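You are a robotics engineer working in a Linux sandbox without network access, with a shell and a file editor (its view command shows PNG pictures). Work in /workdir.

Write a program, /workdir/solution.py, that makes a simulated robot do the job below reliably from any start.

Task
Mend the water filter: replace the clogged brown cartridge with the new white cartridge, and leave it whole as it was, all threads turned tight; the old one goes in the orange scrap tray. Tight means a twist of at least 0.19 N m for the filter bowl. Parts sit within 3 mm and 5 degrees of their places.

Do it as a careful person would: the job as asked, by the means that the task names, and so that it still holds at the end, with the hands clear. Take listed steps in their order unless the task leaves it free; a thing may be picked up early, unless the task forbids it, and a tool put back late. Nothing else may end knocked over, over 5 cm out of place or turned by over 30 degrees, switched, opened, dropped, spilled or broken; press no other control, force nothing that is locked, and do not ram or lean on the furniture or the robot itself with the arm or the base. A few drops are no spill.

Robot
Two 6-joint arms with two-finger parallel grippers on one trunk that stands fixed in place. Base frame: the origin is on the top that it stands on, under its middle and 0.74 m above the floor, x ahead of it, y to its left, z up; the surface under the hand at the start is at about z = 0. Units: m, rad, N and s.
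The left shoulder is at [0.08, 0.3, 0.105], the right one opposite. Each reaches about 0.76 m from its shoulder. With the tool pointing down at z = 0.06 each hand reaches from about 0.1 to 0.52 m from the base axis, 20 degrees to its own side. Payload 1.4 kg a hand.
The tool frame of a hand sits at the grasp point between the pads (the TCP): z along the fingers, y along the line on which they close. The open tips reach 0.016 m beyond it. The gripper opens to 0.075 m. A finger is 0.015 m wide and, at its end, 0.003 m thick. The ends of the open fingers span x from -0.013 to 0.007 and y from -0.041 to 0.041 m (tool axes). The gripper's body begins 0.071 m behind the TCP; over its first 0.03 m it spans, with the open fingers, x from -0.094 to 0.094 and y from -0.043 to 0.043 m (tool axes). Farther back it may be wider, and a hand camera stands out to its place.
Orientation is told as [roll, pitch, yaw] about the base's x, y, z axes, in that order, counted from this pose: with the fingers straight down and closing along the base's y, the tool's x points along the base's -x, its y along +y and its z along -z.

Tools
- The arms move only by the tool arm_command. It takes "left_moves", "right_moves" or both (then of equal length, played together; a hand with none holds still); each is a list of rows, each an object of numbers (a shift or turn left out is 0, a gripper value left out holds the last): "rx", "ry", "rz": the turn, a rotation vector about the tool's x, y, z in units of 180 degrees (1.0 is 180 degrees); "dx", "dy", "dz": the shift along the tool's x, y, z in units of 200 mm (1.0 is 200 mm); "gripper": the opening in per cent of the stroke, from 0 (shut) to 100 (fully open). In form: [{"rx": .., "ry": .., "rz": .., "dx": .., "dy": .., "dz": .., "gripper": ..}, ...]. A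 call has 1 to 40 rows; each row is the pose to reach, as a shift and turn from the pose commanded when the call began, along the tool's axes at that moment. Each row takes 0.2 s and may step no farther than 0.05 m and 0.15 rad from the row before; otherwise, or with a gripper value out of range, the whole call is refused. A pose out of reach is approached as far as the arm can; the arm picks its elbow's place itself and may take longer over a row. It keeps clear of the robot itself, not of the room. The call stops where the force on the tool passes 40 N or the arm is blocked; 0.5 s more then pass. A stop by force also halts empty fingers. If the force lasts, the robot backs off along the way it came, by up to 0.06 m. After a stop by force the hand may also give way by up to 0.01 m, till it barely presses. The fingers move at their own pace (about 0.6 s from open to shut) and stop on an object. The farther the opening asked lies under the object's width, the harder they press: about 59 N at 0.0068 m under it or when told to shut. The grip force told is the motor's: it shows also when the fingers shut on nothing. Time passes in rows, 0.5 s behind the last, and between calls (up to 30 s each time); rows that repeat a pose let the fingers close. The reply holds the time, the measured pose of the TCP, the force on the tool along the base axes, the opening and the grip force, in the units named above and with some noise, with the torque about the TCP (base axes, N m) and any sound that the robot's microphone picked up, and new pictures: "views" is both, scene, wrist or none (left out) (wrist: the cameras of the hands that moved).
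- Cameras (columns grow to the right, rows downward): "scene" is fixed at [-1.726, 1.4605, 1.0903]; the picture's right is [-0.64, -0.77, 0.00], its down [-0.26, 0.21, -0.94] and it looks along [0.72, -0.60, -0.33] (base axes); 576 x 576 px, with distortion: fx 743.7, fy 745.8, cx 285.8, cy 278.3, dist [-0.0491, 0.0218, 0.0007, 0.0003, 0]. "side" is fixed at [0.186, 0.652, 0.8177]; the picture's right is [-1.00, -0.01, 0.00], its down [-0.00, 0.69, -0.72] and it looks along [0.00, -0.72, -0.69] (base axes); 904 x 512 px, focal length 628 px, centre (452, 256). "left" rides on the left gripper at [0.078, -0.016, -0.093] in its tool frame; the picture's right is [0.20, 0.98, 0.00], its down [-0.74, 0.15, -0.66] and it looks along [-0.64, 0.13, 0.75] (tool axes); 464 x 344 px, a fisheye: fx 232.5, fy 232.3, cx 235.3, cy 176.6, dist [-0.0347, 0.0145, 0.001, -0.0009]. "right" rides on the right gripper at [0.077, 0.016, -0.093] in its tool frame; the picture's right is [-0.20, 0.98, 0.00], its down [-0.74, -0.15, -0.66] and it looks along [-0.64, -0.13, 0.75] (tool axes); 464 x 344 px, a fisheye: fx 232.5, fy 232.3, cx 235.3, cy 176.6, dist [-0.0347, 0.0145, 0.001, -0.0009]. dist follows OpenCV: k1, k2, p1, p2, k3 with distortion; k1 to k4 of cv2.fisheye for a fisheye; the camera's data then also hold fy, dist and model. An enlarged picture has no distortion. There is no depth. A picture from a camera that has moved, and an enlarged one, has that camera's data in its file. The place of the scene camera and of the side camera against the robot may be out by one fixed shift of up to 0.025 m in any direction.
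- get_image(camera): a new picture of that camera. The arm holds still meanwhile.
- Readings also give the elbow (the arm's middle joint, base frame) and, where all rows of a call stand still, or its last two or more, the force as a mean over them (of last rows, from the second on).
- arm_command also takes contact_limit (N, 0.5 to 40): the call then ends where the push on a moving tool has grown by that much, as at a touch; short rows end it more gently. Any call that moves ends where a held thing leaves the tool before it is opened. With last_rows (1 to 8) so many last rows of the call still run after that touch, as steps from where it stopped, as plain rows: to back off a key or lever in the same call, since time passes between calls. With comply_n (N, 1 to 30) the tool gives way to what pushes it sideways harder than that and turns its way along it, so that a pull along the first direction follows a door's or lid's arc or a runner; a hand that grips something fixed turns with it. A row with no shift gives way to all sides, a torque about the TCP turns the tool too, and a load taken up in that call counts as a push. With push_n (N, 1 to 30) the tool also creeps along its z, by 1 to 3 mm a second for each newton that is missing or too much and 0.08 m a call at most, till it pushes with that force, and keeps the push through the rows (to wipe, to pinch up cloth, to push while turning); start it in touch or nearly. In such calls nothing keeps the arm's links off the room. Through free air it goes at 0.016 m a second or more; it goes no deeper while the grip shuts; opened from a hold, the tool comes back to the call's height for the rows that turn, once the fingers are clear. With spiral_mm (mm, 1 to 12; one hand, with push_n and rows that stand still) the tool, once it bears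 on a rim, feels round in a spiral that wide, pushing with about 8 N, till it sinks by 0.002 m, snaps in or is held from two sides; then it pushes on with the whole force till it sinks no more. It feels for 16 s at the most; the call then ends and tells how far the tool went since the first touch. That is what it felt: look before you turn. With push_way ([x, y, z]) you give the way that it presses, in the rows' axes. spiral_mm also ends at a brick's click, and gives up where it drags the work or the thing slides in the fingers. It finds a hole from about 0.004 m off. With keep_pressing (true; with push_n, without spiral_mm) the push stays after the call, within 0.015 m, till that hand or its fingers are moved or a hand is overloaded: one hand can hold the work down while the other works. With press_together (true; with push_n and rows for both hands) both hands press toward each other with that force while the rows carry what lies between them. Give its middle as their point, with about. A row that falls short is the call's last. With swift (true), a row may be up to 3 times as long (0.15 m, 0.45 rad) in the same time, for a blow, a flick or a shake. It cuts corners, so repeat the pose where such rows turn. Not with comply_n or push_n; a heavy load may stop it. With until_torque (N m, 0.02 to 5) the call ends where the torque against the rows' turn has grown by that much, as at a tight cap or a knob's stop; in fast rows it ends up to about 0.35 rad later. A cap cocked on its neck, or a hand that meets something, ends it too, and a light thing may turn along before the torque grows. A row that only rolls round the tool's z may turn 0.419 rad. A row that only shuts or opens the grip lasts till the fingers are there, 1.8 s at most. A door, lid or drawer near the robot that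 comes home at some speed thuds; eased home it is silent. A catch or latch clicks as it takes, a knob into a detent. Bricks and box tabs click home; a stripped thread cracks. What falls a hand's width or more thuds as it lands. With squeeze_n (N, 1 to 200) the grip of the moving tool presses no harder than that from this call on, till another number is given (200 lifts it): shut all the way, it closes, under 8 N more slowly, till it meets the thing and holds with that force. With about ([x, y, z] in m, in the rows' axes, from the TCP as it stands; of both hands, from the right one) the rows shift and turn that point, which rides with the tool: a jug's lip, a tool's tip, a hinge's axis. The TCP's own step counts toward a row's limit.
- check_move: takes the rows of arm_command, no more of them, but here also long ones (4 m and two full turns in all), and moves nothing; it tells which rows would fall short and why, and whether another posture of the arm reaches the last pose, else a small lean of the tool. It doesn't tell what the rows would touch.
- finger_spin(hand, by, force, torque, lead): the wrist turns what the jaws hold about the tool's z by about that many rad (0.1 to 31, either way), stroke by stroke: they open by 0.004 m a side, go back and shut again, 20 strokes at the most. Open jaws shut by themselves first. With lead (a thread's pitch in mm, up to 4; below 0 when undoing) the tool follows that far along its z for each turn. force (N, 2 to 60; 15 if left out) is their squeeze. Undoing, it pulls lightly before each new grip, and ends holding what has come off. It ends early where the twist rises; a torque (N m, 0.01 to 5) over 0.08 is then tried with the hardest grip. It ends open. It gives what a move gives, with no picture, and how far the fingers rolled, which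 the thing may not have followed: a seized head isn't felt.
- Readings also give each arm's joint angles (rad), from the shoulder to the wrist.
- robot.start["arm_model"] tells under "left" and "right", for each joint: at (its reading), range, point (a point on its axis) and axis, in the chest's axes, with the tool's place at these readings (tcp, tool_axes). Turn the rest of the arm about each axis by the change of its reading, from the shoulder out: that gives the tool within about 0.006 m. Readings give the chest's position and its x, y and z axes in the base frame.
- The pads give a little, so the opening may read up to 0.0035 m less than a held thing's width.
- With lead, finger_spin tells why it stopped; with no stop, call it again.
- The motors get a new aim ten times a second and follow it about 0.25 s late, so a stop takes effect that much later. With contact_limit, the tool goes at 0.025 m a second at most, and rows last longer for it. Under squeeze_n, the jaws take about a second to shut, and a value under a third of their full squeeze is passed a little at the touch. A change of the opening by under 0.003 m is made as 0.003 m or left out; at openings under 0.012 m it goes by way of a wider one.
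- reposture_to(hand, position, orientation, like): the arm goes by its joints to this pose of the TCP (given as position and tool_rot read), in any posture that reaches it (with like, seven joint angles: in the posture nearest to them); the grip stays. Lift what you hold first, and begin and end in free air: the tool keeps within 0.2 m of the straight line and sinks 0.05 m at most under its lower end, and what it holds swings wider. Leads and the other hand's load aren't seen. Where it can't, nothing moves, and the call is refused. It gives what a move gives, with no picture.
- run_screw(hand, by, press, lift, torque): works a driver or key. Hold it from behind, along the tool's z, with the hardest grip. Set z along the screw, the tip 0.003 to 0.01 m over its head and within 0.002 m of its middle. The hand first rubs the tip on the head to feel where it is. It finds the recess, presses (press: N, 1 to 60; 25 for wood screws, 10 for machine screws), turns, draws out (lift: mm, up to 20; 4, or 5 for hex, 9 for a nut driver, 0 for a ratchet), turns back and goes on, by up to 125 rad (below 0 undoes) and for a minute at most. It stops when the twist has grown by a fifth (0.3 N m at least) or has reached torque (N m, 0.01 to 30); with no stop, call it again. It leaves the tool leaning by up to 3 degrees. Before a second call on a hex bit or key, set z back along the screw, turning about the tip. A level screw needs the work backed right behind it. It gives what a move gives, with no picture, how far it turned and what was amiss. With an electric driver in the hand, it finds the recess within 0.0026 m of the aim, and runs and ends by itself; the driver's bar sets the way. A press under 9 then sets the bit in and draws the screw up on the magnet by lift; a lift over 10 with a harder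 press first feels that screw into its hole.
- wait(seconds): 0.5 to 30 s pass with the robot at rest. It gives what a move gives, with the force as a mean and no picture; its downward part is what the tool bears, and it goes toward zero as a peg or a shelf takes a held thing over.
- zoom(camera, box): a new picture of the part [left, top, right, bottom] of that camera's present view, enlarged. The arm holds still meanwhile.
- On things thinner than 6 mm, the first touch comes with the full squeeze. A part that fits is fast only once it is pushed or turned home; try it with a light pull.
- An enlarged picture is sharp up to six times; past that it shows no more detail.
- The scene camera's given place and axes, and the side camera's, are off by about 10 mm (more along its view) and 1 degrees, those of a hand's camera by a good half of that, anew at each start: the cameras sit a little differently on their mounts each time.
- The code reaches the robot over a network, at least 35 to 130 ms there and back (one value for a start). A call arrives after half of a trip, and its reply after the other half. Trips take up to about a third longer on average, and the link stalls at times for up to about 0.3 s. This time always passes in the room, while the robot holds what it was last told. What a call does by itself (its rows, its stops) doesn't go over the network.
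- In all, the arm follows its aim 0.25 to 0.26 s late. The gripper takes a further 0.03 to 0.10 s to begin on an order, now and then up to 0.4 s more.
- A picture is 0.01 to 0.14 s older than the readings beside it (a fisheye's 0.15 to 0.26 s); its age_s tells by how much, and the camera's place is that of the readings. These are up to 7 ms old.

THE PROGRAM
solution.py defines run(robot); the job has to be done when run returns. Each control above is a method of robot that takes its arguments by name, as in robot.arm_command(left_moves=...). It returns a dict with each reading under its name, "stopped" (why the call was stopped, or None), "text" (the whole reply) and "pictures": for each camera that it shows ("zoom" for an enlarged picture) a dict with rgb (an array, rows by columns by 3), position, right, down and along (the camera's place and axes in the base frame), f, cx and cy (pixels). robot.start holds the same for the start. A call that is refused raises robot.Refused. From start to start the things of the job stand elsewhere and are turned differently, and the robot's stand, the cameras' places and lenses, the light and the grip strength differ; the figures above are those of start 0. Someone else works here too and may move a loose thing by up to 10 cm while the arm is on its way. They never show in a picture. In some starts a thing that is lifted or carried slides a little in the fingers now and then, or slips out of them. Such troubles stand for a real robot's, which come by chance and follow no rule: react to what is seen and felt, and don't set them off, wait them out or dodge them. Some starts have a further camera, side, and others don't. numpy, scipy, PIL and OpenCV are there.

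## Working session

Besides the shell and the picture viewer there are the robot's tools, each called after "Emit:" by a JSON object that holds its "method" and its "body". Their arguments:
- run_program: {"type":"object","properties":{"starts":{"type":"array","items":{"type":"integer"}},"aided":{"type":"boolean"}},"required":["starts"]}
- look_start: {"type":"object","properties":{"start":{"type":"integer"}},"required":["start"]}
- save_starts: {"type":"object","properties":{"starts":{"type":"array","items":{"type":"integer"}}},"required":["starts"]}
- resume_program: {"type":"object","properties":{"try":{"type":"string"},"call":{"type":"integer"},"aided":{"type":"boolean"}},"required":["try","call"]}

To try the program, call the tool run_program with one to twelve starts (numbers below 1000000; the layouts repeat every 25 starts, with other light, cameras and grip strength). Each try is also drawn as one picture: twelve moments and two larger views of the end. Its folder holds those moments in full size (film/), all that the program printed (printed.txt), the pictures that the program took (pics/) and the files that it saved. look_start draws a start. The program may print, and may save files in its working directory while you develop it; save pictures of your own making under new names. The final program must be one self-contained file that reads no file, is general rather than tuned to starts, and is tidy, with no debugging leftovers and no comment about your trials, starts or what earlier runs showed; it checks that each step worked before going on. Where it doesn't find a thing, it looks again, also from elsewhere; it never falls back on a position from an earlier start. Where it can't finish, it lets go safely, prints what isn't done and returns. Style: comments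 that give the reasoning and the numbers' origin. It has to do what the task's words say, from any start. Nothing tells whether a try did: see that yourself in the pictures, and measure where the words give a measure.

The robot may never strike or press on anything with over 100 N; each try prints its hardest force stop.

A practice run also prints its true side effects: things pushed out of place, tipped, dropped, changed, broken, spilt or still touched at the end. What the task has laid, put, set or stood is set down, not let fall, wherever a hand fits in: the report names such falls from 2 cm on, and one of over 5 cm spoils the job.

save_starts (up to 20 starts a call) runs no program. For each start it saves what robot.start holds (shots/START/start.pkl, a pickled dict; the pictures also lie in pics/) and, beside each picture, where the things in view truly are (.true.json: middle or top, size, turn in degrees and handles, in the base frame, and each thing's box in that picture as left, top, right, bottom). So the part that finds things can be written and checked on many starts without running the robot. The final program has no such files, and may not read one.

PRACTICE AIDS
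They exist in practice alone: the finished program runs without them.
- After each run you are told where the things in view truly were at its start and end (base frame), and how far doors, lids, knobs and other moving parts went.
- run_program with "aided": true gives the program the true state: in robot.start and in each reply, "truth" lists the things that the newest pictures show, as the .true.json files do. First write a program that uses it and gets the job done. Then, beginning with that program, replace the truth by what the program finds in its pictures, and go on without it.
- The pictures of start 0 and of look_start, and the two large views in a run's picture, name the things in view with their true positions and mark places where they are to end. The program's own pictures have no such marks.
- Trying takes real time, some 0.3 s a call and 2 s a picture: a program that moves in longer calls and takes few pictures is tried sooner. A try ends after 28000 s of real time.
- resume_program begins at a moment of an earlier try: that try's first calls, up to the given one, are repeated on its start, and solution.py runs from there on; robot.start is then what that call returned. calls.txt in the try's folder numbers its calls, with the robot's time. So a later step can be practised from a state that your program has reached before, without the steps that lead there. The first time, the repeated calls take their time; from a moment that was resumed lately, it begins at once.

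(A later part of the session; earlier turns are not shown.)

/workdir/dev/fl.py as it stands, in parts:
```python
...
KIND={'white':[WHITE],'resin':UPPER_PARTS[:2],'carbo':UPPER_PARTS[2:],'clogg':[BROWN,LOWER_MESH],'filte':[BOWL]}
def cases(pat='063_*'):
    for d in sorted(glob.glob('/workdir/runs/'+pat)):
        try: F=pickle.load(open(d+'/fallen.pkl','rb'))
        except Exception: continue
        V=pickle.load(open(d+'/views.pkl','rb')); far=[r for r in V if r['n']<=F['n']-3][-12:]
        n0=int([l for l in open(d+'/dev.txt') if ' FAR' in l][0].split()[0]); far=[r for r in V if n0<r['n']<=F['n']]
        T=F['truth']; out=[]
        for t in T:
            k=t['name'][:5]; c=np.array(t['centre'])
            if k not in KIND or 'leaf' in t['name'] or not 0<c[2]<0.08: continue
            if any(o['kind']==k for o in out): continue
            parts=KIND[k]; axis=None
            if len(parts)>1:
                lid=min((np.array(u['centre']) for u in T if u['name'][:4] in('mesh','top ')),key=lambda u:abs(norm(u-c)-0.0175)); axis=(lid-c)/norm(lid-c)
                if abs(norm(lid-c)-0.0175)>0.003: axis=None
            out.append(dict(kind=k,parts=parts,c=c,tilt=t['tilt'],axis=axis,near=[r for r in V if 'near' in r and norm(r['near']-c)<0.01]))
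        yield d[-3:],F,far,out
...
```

Emit:
{"method": "run_program", "body": {"starts": [378,379,381,382,383,385,387,389,391,394,399,401], "aided": true}}

```text
start 378: the program ran to its end; ended at 630 s after 446 calls; force stops 0; side effects: wf sediment on the floor; picture: runs/064_start378/film.png
truly, at the start (base frame, m): white cartridge middle [0.021, 0.09, 0.016], turned 175.0 degrees; mesh screen middle [0.165, 0.23, 0.076], turned -90.0 degrees; resin cartridge middle [0.165, 0.229, 0.093], turned -91.0 degrees; mesh screen middle [0.166, 0.229, 0.111], turned -91.0 degrees; carbon cartridge middle [0.166, 0.228, 0.128], turned -94.0 degrees; top strainer middle [0.166, 0.229, 0.146], turned -93.0 degrees; filter bowl middle [0.165, 0.23, 0.107], turned -87.0 degrees; clogged brown cartridge middle [0.165, 0.23, 0.058], turned -90.0 degrees; orange scrap tray top [0.219, -0.097, 0.004], turned -112.0 degrees; filter leaflet middle [0.417, 0.342, 0.133], turned -70.0 degrees; orange scrap tray middle [0.219, -0.097, 0.014], turned -112.0 degrees
truly, at the end (base frame, m): white cartridge middle [0.536, 2.162, -0.714], turned 38.0 degrees; mesh screen middle [0.283, -0.276, 0.027], turned -30.0 degrees; resin cartridge middle [0.458, 0.09, 0.026], turned 79.0 degrees; mesh screen middle [0.44, 0.094, 0.027], turned 79.0 degrees; carbon cartridge middle [0.38, -0.029, 0.026], turned 69.0 degrees; top strainer middle [0.364, -0.022, 0.027], turned 69.0 degrees; filter bowl middle [0.609, -0.215, 0.034], turned -175.0 degrees; clogged brown cartridge middle [0.295, -0.263, 0.026], turned -30.0 degrees; orange scrap tray top [0.219, -0.097, 0.004], turned -112.0 degrees; orange scrap tray middle [0.219, -0.097, 0.014], turned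 -112.0 degrees; filter leaflet middle [0.417, 0.342, 0.133], turned -70.0 degrees

start 379: the program ran to its end; ended at 643 s after 438 calls; force stops 0; side effects: wf sediment on the floor; picture: runs/064_start379/film.png
truly, at the start (base frame, m): white cartridge middle [0.139, -0.047, 0.016], turned 175.0 degrees; mesh screen middle [0.165, 0.13, 0.076], turned -90.0 degrees; resin cartridge middle [0.165, 0.13, 0.093], turned -90.0 degrees; mesh screen middle [0.165, 0.13, 0.111], turned -90.0 degrees; carbon cartridge middle [0.165, 0.13, 0.128], turned -90.0 degrees; top strainer middle [0.165, 0.13, 0.146], turned -90.0 degrees; filter bowl middle [0.165, 0.13, 0.107], turned -90.0 degrees; clogged brown cartridge middle [0.165, 0.13, 0.058], turned -90.0 degrees; orange scrap tray top [0.274, -0.156, 0.004], turned -119.0 degrees; filter leaflet middle [0.489, 0.22, 0.133], turned -89.0 degrees; orange scrap tray middle [0.274, -0.156, 0.014], turned -119.0 degrees
truly, at the end (base frame, m): white cartridge middle [0.385, 1.591, -0.724], turned -52.0 degrees; mesh screen middle [0.378, 0.7, 0.027], turned -124.0 degrees; resin cartridge middle [0.258, 0.364, 0.026], turned 23.0 degrees; mesh screen middle [0.252, 0.38, 0.027], turned 23.0 degrees; carbon cartridge middle [0.238, 0.409, 0.026], turned 30.0 degrees; top strainer middle [0.229, 0.424, 0.027], turned 30.0 degrees; filter bowl middle [0.427, -0.312, 0.034], turned -161.0 degrees; clogged brown cartridge middle [0.393, 0.69, 0.026], turned -124.0 degrees; orange scrap tray top [0.274, -0.156, 0.004], turned -119.0 degrees; orange scrap tray middle [0.274, -0.156, 0.014], turned -119.0 degrees; filter leaflet middle [0.489, 0.22, 0.133], turned -89.0 degrees

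start 381: the program ran to its end; ended at 530 s after 346 calls; force stops 0; side effects: none; picture: runs/064_start381/film.png
truly, at the start (base frame, m): white cartridge middle [0.07, -0.084, 0.016], turned 20.0 degrees; mesh screen middle [0.165, 0.03, 0.076], turned -90.0 degrees; resin cartridge middle [0.165, 0.03, 0.093], turned -90.0 degrees; mesh screen middle [0.165, 0.03, 0.111], turned -90.0 degrees; carbon cartridge middle [0.165, 0.03, 0.128], turned -90.0 degrees; top strainer middle [0.165, 0.03, 0.146], turned -90.0 degrees; filter bowl middle [0.165, 0.03, 0.107], turned -90.0 degrees; clogged brown cartridge middle [0.165, 0.03, 0.058], turned -90.0 degrees; orange scrap tray middle [0.249, -0.182, 0.014], turned 90.0 degrees; filter leaflet middle [0.503, -0.001, 0.133], turned -94.0 degrees
truly, at the end (base frame, m): white cartridge middle [0.233, -0.404, 0.016], turned 82.0 degrees; mesh screen middle [0.438, 0.386, 0.027], turned -175.0 degrees; resin cartridge middle [0.38, 0.045, 0.026], turned -75.0 degrees; mesh screen middle [0.397, 0.05, 0.027], turned -75.0 degrees; carbon cartridge middle [0.393, 0.167, 0.026], turned 93.0 degrees; top strainer middle [0.41, 0.172, 0.028], turned 94.0 degrees; filter bowl middle [0.243, 0.599, 0.034], turned 67.0 degrees; clogged brown cartridge middle [0.442, 0.403, 0.026], turned -175.0 degrees; orange scrap tray top [0.249, -0.182, 0.004], turned 90.0 degrees; filter leaflet middle [0.503, -0.001, 0.133], turned -94.0 degrees; orange scrap tray middle [0.249, -0.182, 0.014], turned 90.0 degrees

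start 382: the program ran to its end; ended at 591 s after 417 calls; force stops 0; side effects: wf sediment on the floor; picture: runs/064_start382/film.png
truly, at the start (base frame, m): white cartridge middle [0.03, -0.14, 0.016], turned -74.0 degrees; mesh screen middle [0.165, -0.07, 0.076], turned -90.0 degrees; resin cartridge middle [0.165, -0.07, 0.093], turned -90.0 degrees; mesh screen middle [0.165, -0.07, 0.111], turned -90.0 degrees; carbon cartridge middle [0.165, -0.07, 0.128], turned -90.0 degrees; top strainer middle [0.165, -0.07, 0.146], turned -90.0 degrees; filter bowl middle [0.165, -0.07, 0.107], turned -90.0 degrees; clogged brown cartridge middle [0.165, -0.07, 0.058], turned -90.0 degrees; orange scrap tray top [0.222, -0.35, 0.004], turned -62.0 degrees; orange scrap tray middle [0.222, -0.35, 0.014], turned -62.0 degrees; filter leaflet middle [0.432, -0.135, 0.133], turned -89.0 degrees
truly, at the end (base frame, m): white cartridge middle [0.049, -0.789, -0.724], turned -140.0 degrees; mesh screen middle [0.533, 0.186, 0.034], turned 76.0 degrees; resin cartridge middle [0.354, 0.551, 0.027], turned -175.0 degrees; mesh screen middle [0.354, 0.534, 0.027], turned -175.0 degrees; carbon cartridge middle [0.355, 0.515, 0.027], turned -179.0 degrees; top strainer middle [0.355, 0.497, 0.027], turned -179.0 degrees; filter bowl middle [0.288, 0.612, 0.033], turned -163.0 degrees; clogged brown cartridge middle [0.533, 0.186, 0.016], turned 76.0 degrees; orange scrap tray top [0.222, -0.35, 0.004], turned -62.0 degrees; orange scrap tray middle [0.222, -0.35, 0.014], turned -62.0 degrees; filter leaflet middle [0.432, -0.135, 0.133], turned -89.0 degrees

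start 383: the program ran to its end; ended at 583 s after 350 calls; force stops 0; side effects: none; picture: runs/064_start383/film.png
truly, at the start (base frame, m): white cartridge middle [0.151, -0.113, 0.016], turned -131.0 degrees; mesh screen middle [0.165, 0.13, 0.076], turned -90.0 degrees; resin cartridge middle [0.165, 0.13, 0.093], turned -90.0 degrees; mesh screen middle [0.165, 0.13, 0.111], turned -90.0 degrees; carbon cartridge middle [0.165, 0.13, 0.128], turned -90.0 degrees; top strainer middle [0.165, 0.13, 0.146], turned -90.0 degrees; filter bowl middle [0.165, 0.13, 0.107], turned -90.0 degrees; clogged brown cartridge middle [0.165, 0.13, 0.058], turned -90.0 degrees; orange scrap tray top [0.282, -0.196, 0.004], turned -75.0 degrees; filter leaflet middle [0.463, 0.232, 0.133], turned -85.0 degrees; orange scrap tray middle [0.282, -0.196, 0.014], turned -75.0 degrees
truly, at the end (base frame, m): white cartridge middle [0.227, 0.62, 0.016], turned 143.0 degrees; mesh screen middle [0.354, 0.736, 0.034], turned -64.0 degrees; resin cartridge middle [0.239, 0.359, 0.026], turned -22.0 degrees; mesh screen middle [0.246, 0.374, 0.027], turned -22.0 degrees; carbon cartridge middle [0.246, 0.424, 0.026], turned 10.0 degrees; top strainer middle [0.243, 0.442, 0.027], turned 10.0 degrees; filter bowl middle [0.263, -0.38, 0.034], turned -101.0 degrees; clogged brown cartridge middle [0.354, 0.736, 0.016], turned -64.0 degrees; orange scrap tray top [0.282, -0.196, 0.004], turned -75.0 degrees; orange scrap tray middle [0.282, -0.196, 0.014], turned -75.0 degrees; filter leaflet middle [0.463, 0.232, 0.133], turned -85.0 degrees

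start 385: the program ran to its end; ended at 550 s after 348 calls; force stops 0; side effects: none; picture: runs/064_start385/film.png
truly, at the start (base frame, m): white cartridge middle [0.133, -0.06, 0.016], turned 57.0 degrees; mesh screen middle [0.165, 0.13, 0.076], turned -90.0 degrees; resin cartridge middle [0.165, 0.13, 0.093], turned -90.0 degrees; mesh screen middle [0.165, 0.13, 0.111], turned -90.0 degrees; carbon cartridge middle [0.165, 0.13, 0.128], turned -90.0 degrees; top strainer middle [0.165, 0.13, 0.146], turned -90.0 degrees; filter bowl middle [0.165, 0.13, 0.107], turned -90.0 degrees; clogged brown cartridge middle [0.165, 0.13, 0.058], turned -90.0 degrees; orange scrap tray top [0.203, -0.193, 0.004], turned -99.0 degrees; orange scrap tray middle [0.203, -0.193, 0.014], turned -99.0 degrees; filter leaflet middle [0.419, 0.067, 0.133], turned -85.0 degrees
truly, at the end (base frame, m): white cartridge middle [0.262, 0.443, 0.016], turned 7.0 degrees; mesh screen middle [0.29, 0.156, 0.027], turned -75.0 degrees; resin cartridge middle [0.492, 0.566, 0.027], turned 179.0 degrees; mesh screen middle [0.494, 0.548, 0.027], turned 179.0 degrees; carbon cartridge middle [0.495, 0.529, 0.027], turned -176.0 degrees; top strainer middle [0.497, 0.511, 0.027], turned -176.0 degrees; filter bowl middle [0.284, -0.415, 0.033], turned 129.0 degrees; clogged brown cartridge middle [0.273, 0.151, 0.026], turned -75.0 degrees; orange scrap tray top [0.203, -0.193, 0.004], turned -99.0 degrees; filter leaflet middle [0.419, 0.067, 0.133], turned -85.0 degrees; orange scrap tray middle [0.203, -0.193, 0.014], turned -99.0 degrees

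start 387: the program ran to its end; ended at 557 s after 363 calls; force stops 0; side effects: none; picture: runs/064_start387/film.png
truly, at the start (base frame, m): white cartridge middle [0.097, -0.019, 0.016], turned 41.0 degrees; mesh screen middle [0.165, 0.13, 0.076], turned -90.0 degrees; resin cartridge middle [0.165, 0.13, 0.093], turned -90.0 degrees; mesh screen middle [0.165, 0.13, 0.111], turned -90.0 degrees; carbon cartridge middle [0.165, 0.13, 0.128], turned -90.0 degrees; top strainer middle [0.165, 0.13, 0.146], turned -90.0 degrees; filter bowl middle [0.165, 0.13, 0.107], turned -90.0 degrees; clogged brown cartridge middle [0.165, 0.13, 0.058], turned -90.0 degrees; orange scrap tray top [0.289, -0.13, 0.004], turned -75.0 degrees; filter leaflet middle [0.511, 0.112, 0.133], turned -90.0 degrees; orange scrap tray middle [0.289, -0.13, 0.014], turned -75.0 degrees
truly, at the end (base frame, m): white cartridge middle [0.286, 0.286, 0.016], turned -86.0 degrees; mesh screen middle [0.339, 0.388, 0.027], turned 72.0 degrees; resin cartridge middle [0.183, 0.749, 0.026], turned -89.0 degrees; carbon cartridge middle [0.136, 0.755, 0.027], turned -89.0 degrees; top strainer middle [0.118, 0.755, 0.028], turned -89.0 degrees; filter bowl middle [0.606, -0.446, 0.034], turned -176.0 degrees; clogged brown cartridge middle [0.356, 0.382, 0.026], turned 72.0 degrees; orange scrap tray top [0.289, -0.13, 0.004], turned -75.0 degrees; filter leaflet middle [0.511, 0.112, 0.133], turned -90.0 degrees

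start 389: the program ran to its end; ended at 641 s after 454 calls; force stops 0; side effects: wf sediment on the floor; picture: runs/064_start389/film.png
truly, at the start (base frame, m): white cartridge middle [0.233, -0.359, 0.016], turned 84.0 degrees; mesh screen middle [0.165, -0.17, 0.076], turned -90.0 degrees; resin cartridge middle [0.165, -0.17, 0.093], turned -90.0 degrees; mesh screen middle [0.165, -0.17, 0.111], turned -90.0 degrees; carbon cartridge middle [0.165, -0.17, 0.128], turned -90.0 degrees; top strainer middle [0.165, -0.17, 0.146], turned -90.0 degrees; filter bowl middle [0.165, -0.17, 0.107], turned -90.0 degrees; clogged brown cartridge middle [0.165, -0.17, 0.058], turned -90.0 degrees; orange scrap tray top [0.083, -0.521, 0.004], turned -91.0 degrees; filter leaflet middle [0.42, -0.194, 0.133], turned -78.0 degrees; orange scrap tray middle [0.083, -0.521, 0.014], turned -91.0 degrees
truly, at the end (base frame, m): white cartridge middle [-0.845, -2.596, -0.714], turned -90.0 degrees; mesh screen middle [0.239, 0.16, 0.01], turned -157.0 degrees; resin cartridge middle [0.524, 0.243, 0.026], turned -23.0 degrees; mesh screen middle [0.526, 0.26, 0.027], turned -23.0 degrees; carbon cartridge middle [0.451, 0.293, 0.026], turned 177.0 degrees; top strainer middle [0.451, 0.311, 0.027], turned 177.0 degrees; filter bowl middle [0.601, 0.049, 0.034], turned -19.0 degrees; clogged brown cartridge middle [0.24, 0.166, 0.027], turned -157.0 degrees; orange scrap tray top [0.083, -0.521, 0.004], turned -91.0 degrees; filter leaflet middle [0.42, -0.194, 0.133], turned -78.0 degrees; orange scrap tray middle [0.083, -0.521, 0.014], turned -91.0 degrees

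start 391: the program ran to its end; ended at 722 s after 461 calls; force stops 0; side effects: none; picture: runs/064_start391/film.png
truly, at the start (base frame, m): white cartridge middle [0.06, -0.147, 0.016], turned -34.0 degrees; mesh screen middle [0.165, -0.07, 0.076], turned -90.0 degrees; resin cartridge middle [0.165, -0.07, 0.093], turned -90.0 degrees; mesh screen middle [0.165, -0.07, 0.111], turned -90.0 degrees; carbon cartridge middle [0.165, -0.07, 0.128], turned -90.0 degrees; top strainer middle [0.165, -0.07, 0.146], turned -90.0 degrees; filter bowl middle [0.165, -0.07, 0.107], turned -90.0 degrees; clogged brown cartridge middle [0.165, -0.07, 0.058], turned -90.0 degrees; orange scrap tray top [0.204, -0.241, 0.004], turned -71.0 degrees; orange scrap tray middle [0.204, -0.241, 0.014], turned -71.0 degrees; filter leaflet middle [0.452, -0.164, 0.133], turned -102.0 degrees
truly, at the end (base frame, m): white cartridge middle [0.06, -0.147, 0.016], turned -34.0 degrees; mesh screen middle [0.624, 0.026, 0.027], turned 89.0 degrees; resin cartridge middle [0.618, 0.562, 0.026], turned 5.0 degrees; mesh screen middle [0.616, 0.58, 0.027], turned 5.0 degrees; carbon cartridge middle [0.615, 0.6, 0.027], turned 3.0 degrees; top strainer middle [0.613, 0.618, 0.027], turned 3.0 degrees; filter bowl middle [0.232, 0.448, 0.034], turned 50.0 degrees; clogged brown cartridge middle [0.607, 0.025, 0.026], turned 89.0 degrees; orange scrap tray top [0.204, -0.241, 0.004], turned -71.0 degrees; orange scrap tray middle [0.204, -0.241, 0.014], turned -71.0 degrees; filter leaflet middle [0.452, -0.164, 0.133], turned -102.0 degrees

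start 394: the program ran to its end; ended at 679 s after 471 calls; force stops 0; side effects: wf resin on the floor; wf screen1 on the floor; wf carbon on the floor; wf strainer on the floor; picture: runs/064_start394/film.png
truly, at the start (base frame, m): white cartridge middle [0.024, 0.098, 0.016], turned 114.0 degrees; mesh screen middle [0.165, 0.23, 0.076], turned -90.0 degrees; resin cartridge middle [0.165, 0.229, 0.093], turned -91.0 degrees; mesh screen middle [0.166, 0.229, 0.111], turned -91.0 degrees; carbon cartridge middle [0.166, 0.228, 0.128], turned -94.0 degrees; top strainer middle [0.166, 0.229, 0.146], turned -93.0 degrees; filter bowl middle [0.165, 0.23, 0.107], turned -87.0 degrees; clogged brown cartridge middle [0.165, 0.23, 0.058], turned -90.0 degrees; orange scrap tray top [0.159, -0.108, 0.004], turned -93.0 degrees; filter leaflet middle [0.393, 0.096, 0.133], turned -103.0 degrees; orange scrap tray middle [0.159, -0.108, 0.014], turned -93.0 degrees
truly, at the end (base frame, m): white cartridge middle [0.57, 0.842, 0.016], turned -86.0 degrees; mesh screen middle [0.355, -0.333, 0.034], turned -151.0 degrees; resin cartridge middle [0.335, -0.694, -0.713], turned -82.0 degrees; mesh screen middle [0.331, -0.693, -0.73], turned -81.0 degrees; carbon cartridge middle [0.62, -0.551, -0.712], turned -148.0 degrees; top strainer middle [0.619, -0.55, -0.731], turned -149.0 degrees; filter bowl middle [0.294, -0.414, 0.033], turned -27.0 degrees; clogged brown cartridge middle [0.355, -0.332, 0.016], turned -150.0 degrees; orange scrap tray top [0.159, -0.108, 0.004], turned -93.0 degrees; orange scrap tray middle [0.159, -0.108, 0.014], turned -93.0 degrees; filter leaflet middle [0.393, 0.096, 0.133], turned -103.0 degrees

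start 399: the program ran to its end; ended at 570 s after 372 calls; force stops 0; side effects: wf resin on the floor; wf screen1 on the floor; wf carbon on the floor; wf strainer on the floor; picture: runs/064_start399/film.png
truly, at the start (base frame, m): white cartridge middle [0.188, -0.045, 0.016], turned 95.0 degrees; mesh screen middle [0.165, 0.13, 0.076], turned -90.0 degrees; resin cartridge middle [0.165, 0.13, 0.093], turned -90.0 degrees; mesh screen middle [0.165, 0.13, 0.111], turned -90.0 degrees; carbon cartridge middle [0.165, 0.13, 0.128], turned -90.0 degrees; top strainer middle [0.165, 0.13, 0.146], turned -90.0 degrees; filter bowl middle [0.165, 0.13, 0.107], turned -90.0 degrees; clogged brown cartridge middle [0.165, 0.13, 0.058], turned -90.0 degrees; orange scrap tray top [0.208, -0.185, 0.004], turned -93.0 degrees; filter leaflet middle [0.482, 0.26, 0.133], turned -85.0 degrees; orange scrap tray middle [0.208, -0.185, 0.014], turned -93.0 degrees
truly, at the end (base frame, m): white cartridge middle [0.352, 0.674, 0.016], turned 98.0 degrees; mesh screen middle [0.271, 0.505, 0.027], turned 64.0 degrees; resin cartridge middle [0.237, 0.964, -0.724], turned 158.0 degrees; mesh screen middle [0.238, 0.965, -0.706], turned 158.0 degrees; carbon cartridge middle [0.074, 0.947, -0.714], turned -91.0 degrees; top strainer middle [0.056, 0.946, -0.713], turned -90.0 degrees; filter bowl middle [0.21, -0.376, 0.033], turned -147.0 degrees; clogged brown cartridge middle [0.287, 0.497, 0.026], turned 64.0 degrees; orange scrap tray top [0.208, -0.185, 0.004], turned -93.0 degrees; filter leaflet middle [0.482, 0.26, 0.133], turned -85.0 degrees; orange scrap tray middle [0.208, -0.185, 0.014], turned -93.0 degrees

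start 401: the program ran to its end; ended at 516 s after 349 calls; force stops 0; side effects: none; picture: runs/064_start401/film.png
truly, at the start (base frame, m): white cartridge middle [0.218, -0.14, 0.016], turned -98.0 degrees; mesh screen middle [0.4, -0.279, 0.076], turned 135.0 degrees; resin cartridge middle [0.4, -0.279, 0.093], turned 135.0 degrees; mesh screen middle [0.4, -0.279, 0.111], turned 135.0 degrees; carbon cartridge middle [0.4, -0.279, 0.128], turned 135.0 degrees; top strainer middle [0.4, -0.279, 0.146], turned 135.0 degrees; filter bowl middle [0.4, -0.279, 0.107], turned 135.0 degrees; clogged brown cartridge middle [0.4, -0.279, 0.058], turned 135.0 degrees; orange scrap tray top [0.38, -0.028, 0.004], turned -41.0 degrees; filter leaflet middle [0.243, -0.589, 0.133], turned 131.0 degrees; orange scrap tray middle [0.38, -0.028, 0.014], turned -41.0 degrees
truly, at the end (base frame, m): white cartridge middle [0.131, 0.033, 0.016], turned 25.0 degrees; mesh screen middle [0.396, -0.56, 0.034], turned 138.0 degrees; resin cartridge middle [0.562, -0.515, 0.026], turned -75.0 degrees; mesh screen middle [0.545, -0.519, 0.027], turned -75.0 degrees; carbon cartridge middle [0.548, -0.596, 0.027], turned 128.0 degrees; top strainer middle [0.533, -0.606, 0.028], turned 128.0 degrees; filter bowl middle [0.669, -0.545, 0.034], turned -35.0 degrees; clogged brown cartridge middle [0.396, -0.56, 0.016], turned 138.0 degrees; orange scrap tray top [0.38, -0.028, 0.004], turned -41.0 degrees; filter leaflet middle [0.243, -0.589, 0.133], turned 131.0 degrees
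```

```bash
cd /workdir; sed -i "s/def cases(pat='063_\*')/def cases(pat='06[34]_*')/; s/            print(s,o\['kind'\].*$//" dev/fl.py; python3 dev/fl.py
```

```text
(no output)
```

View /workdir/pics/m.png

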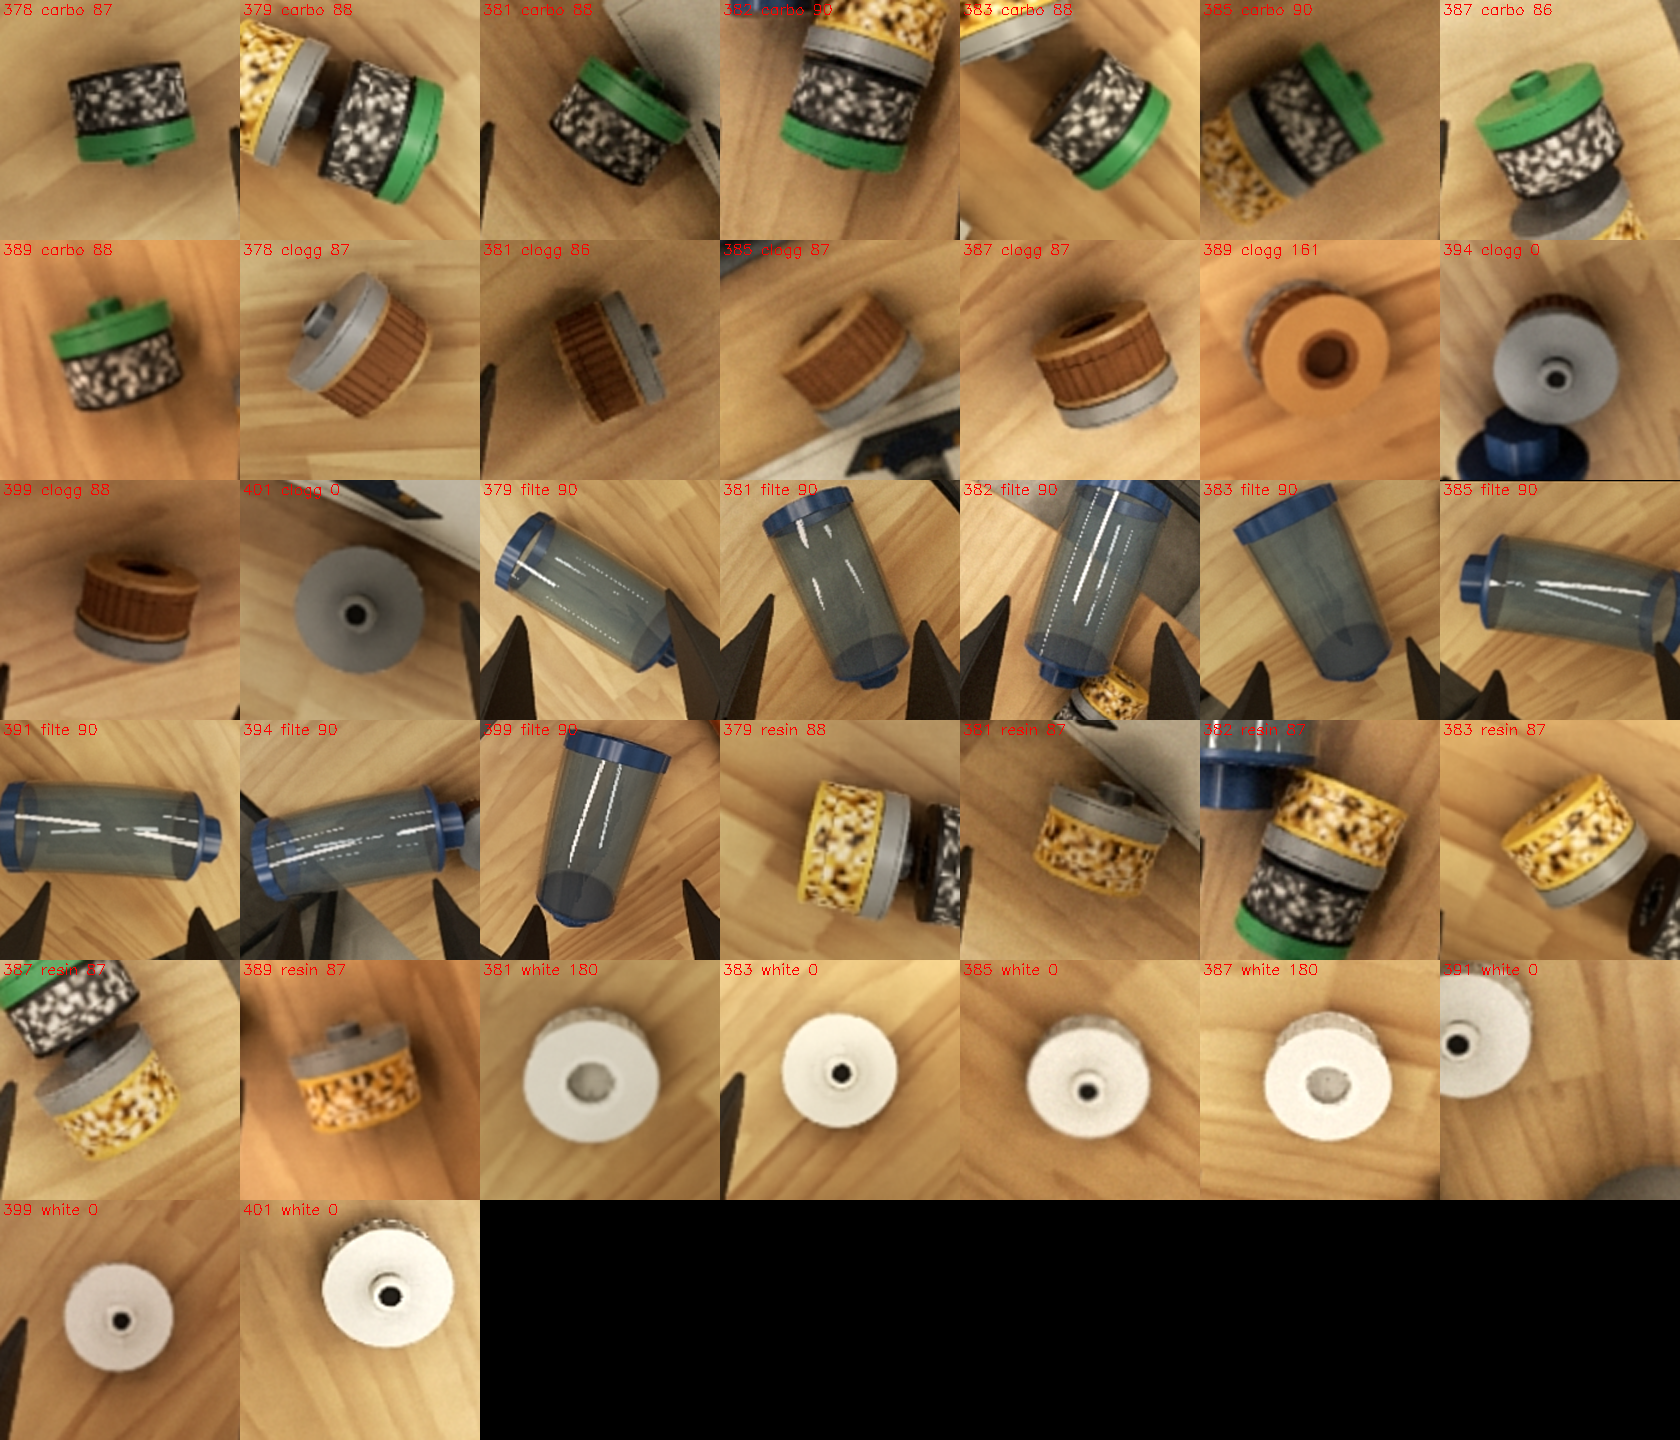

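```bash
cd /workdir && ls && md5sum final_061.py solution.py && diff -rq src src_061; wc -l src/p*.py
```

```text
b.sh
d.sh
dev
final_061.py
pics
resume.txt
runs
shots
solution.py
src
src_030
src_031
src_035
src_036
src_041
src_043
src_050
src_051
src_055
src_061
start0
summ.py
cb4e3bc8f7e8b5bc44a1490bece0f164  final_061.py
435a42e8f388103dfd788cb3fbc17205  solution.py
Only in src: x3.py
  170 src/p1.py
  332 src/p2.py
  227 src/p3.py
  155 src/p4.py
  111 src/p5.py
  105 src/p6.py
  291 src/p7.py
  470 src/p8.py
   13 src/probe.py
 1874 total
```

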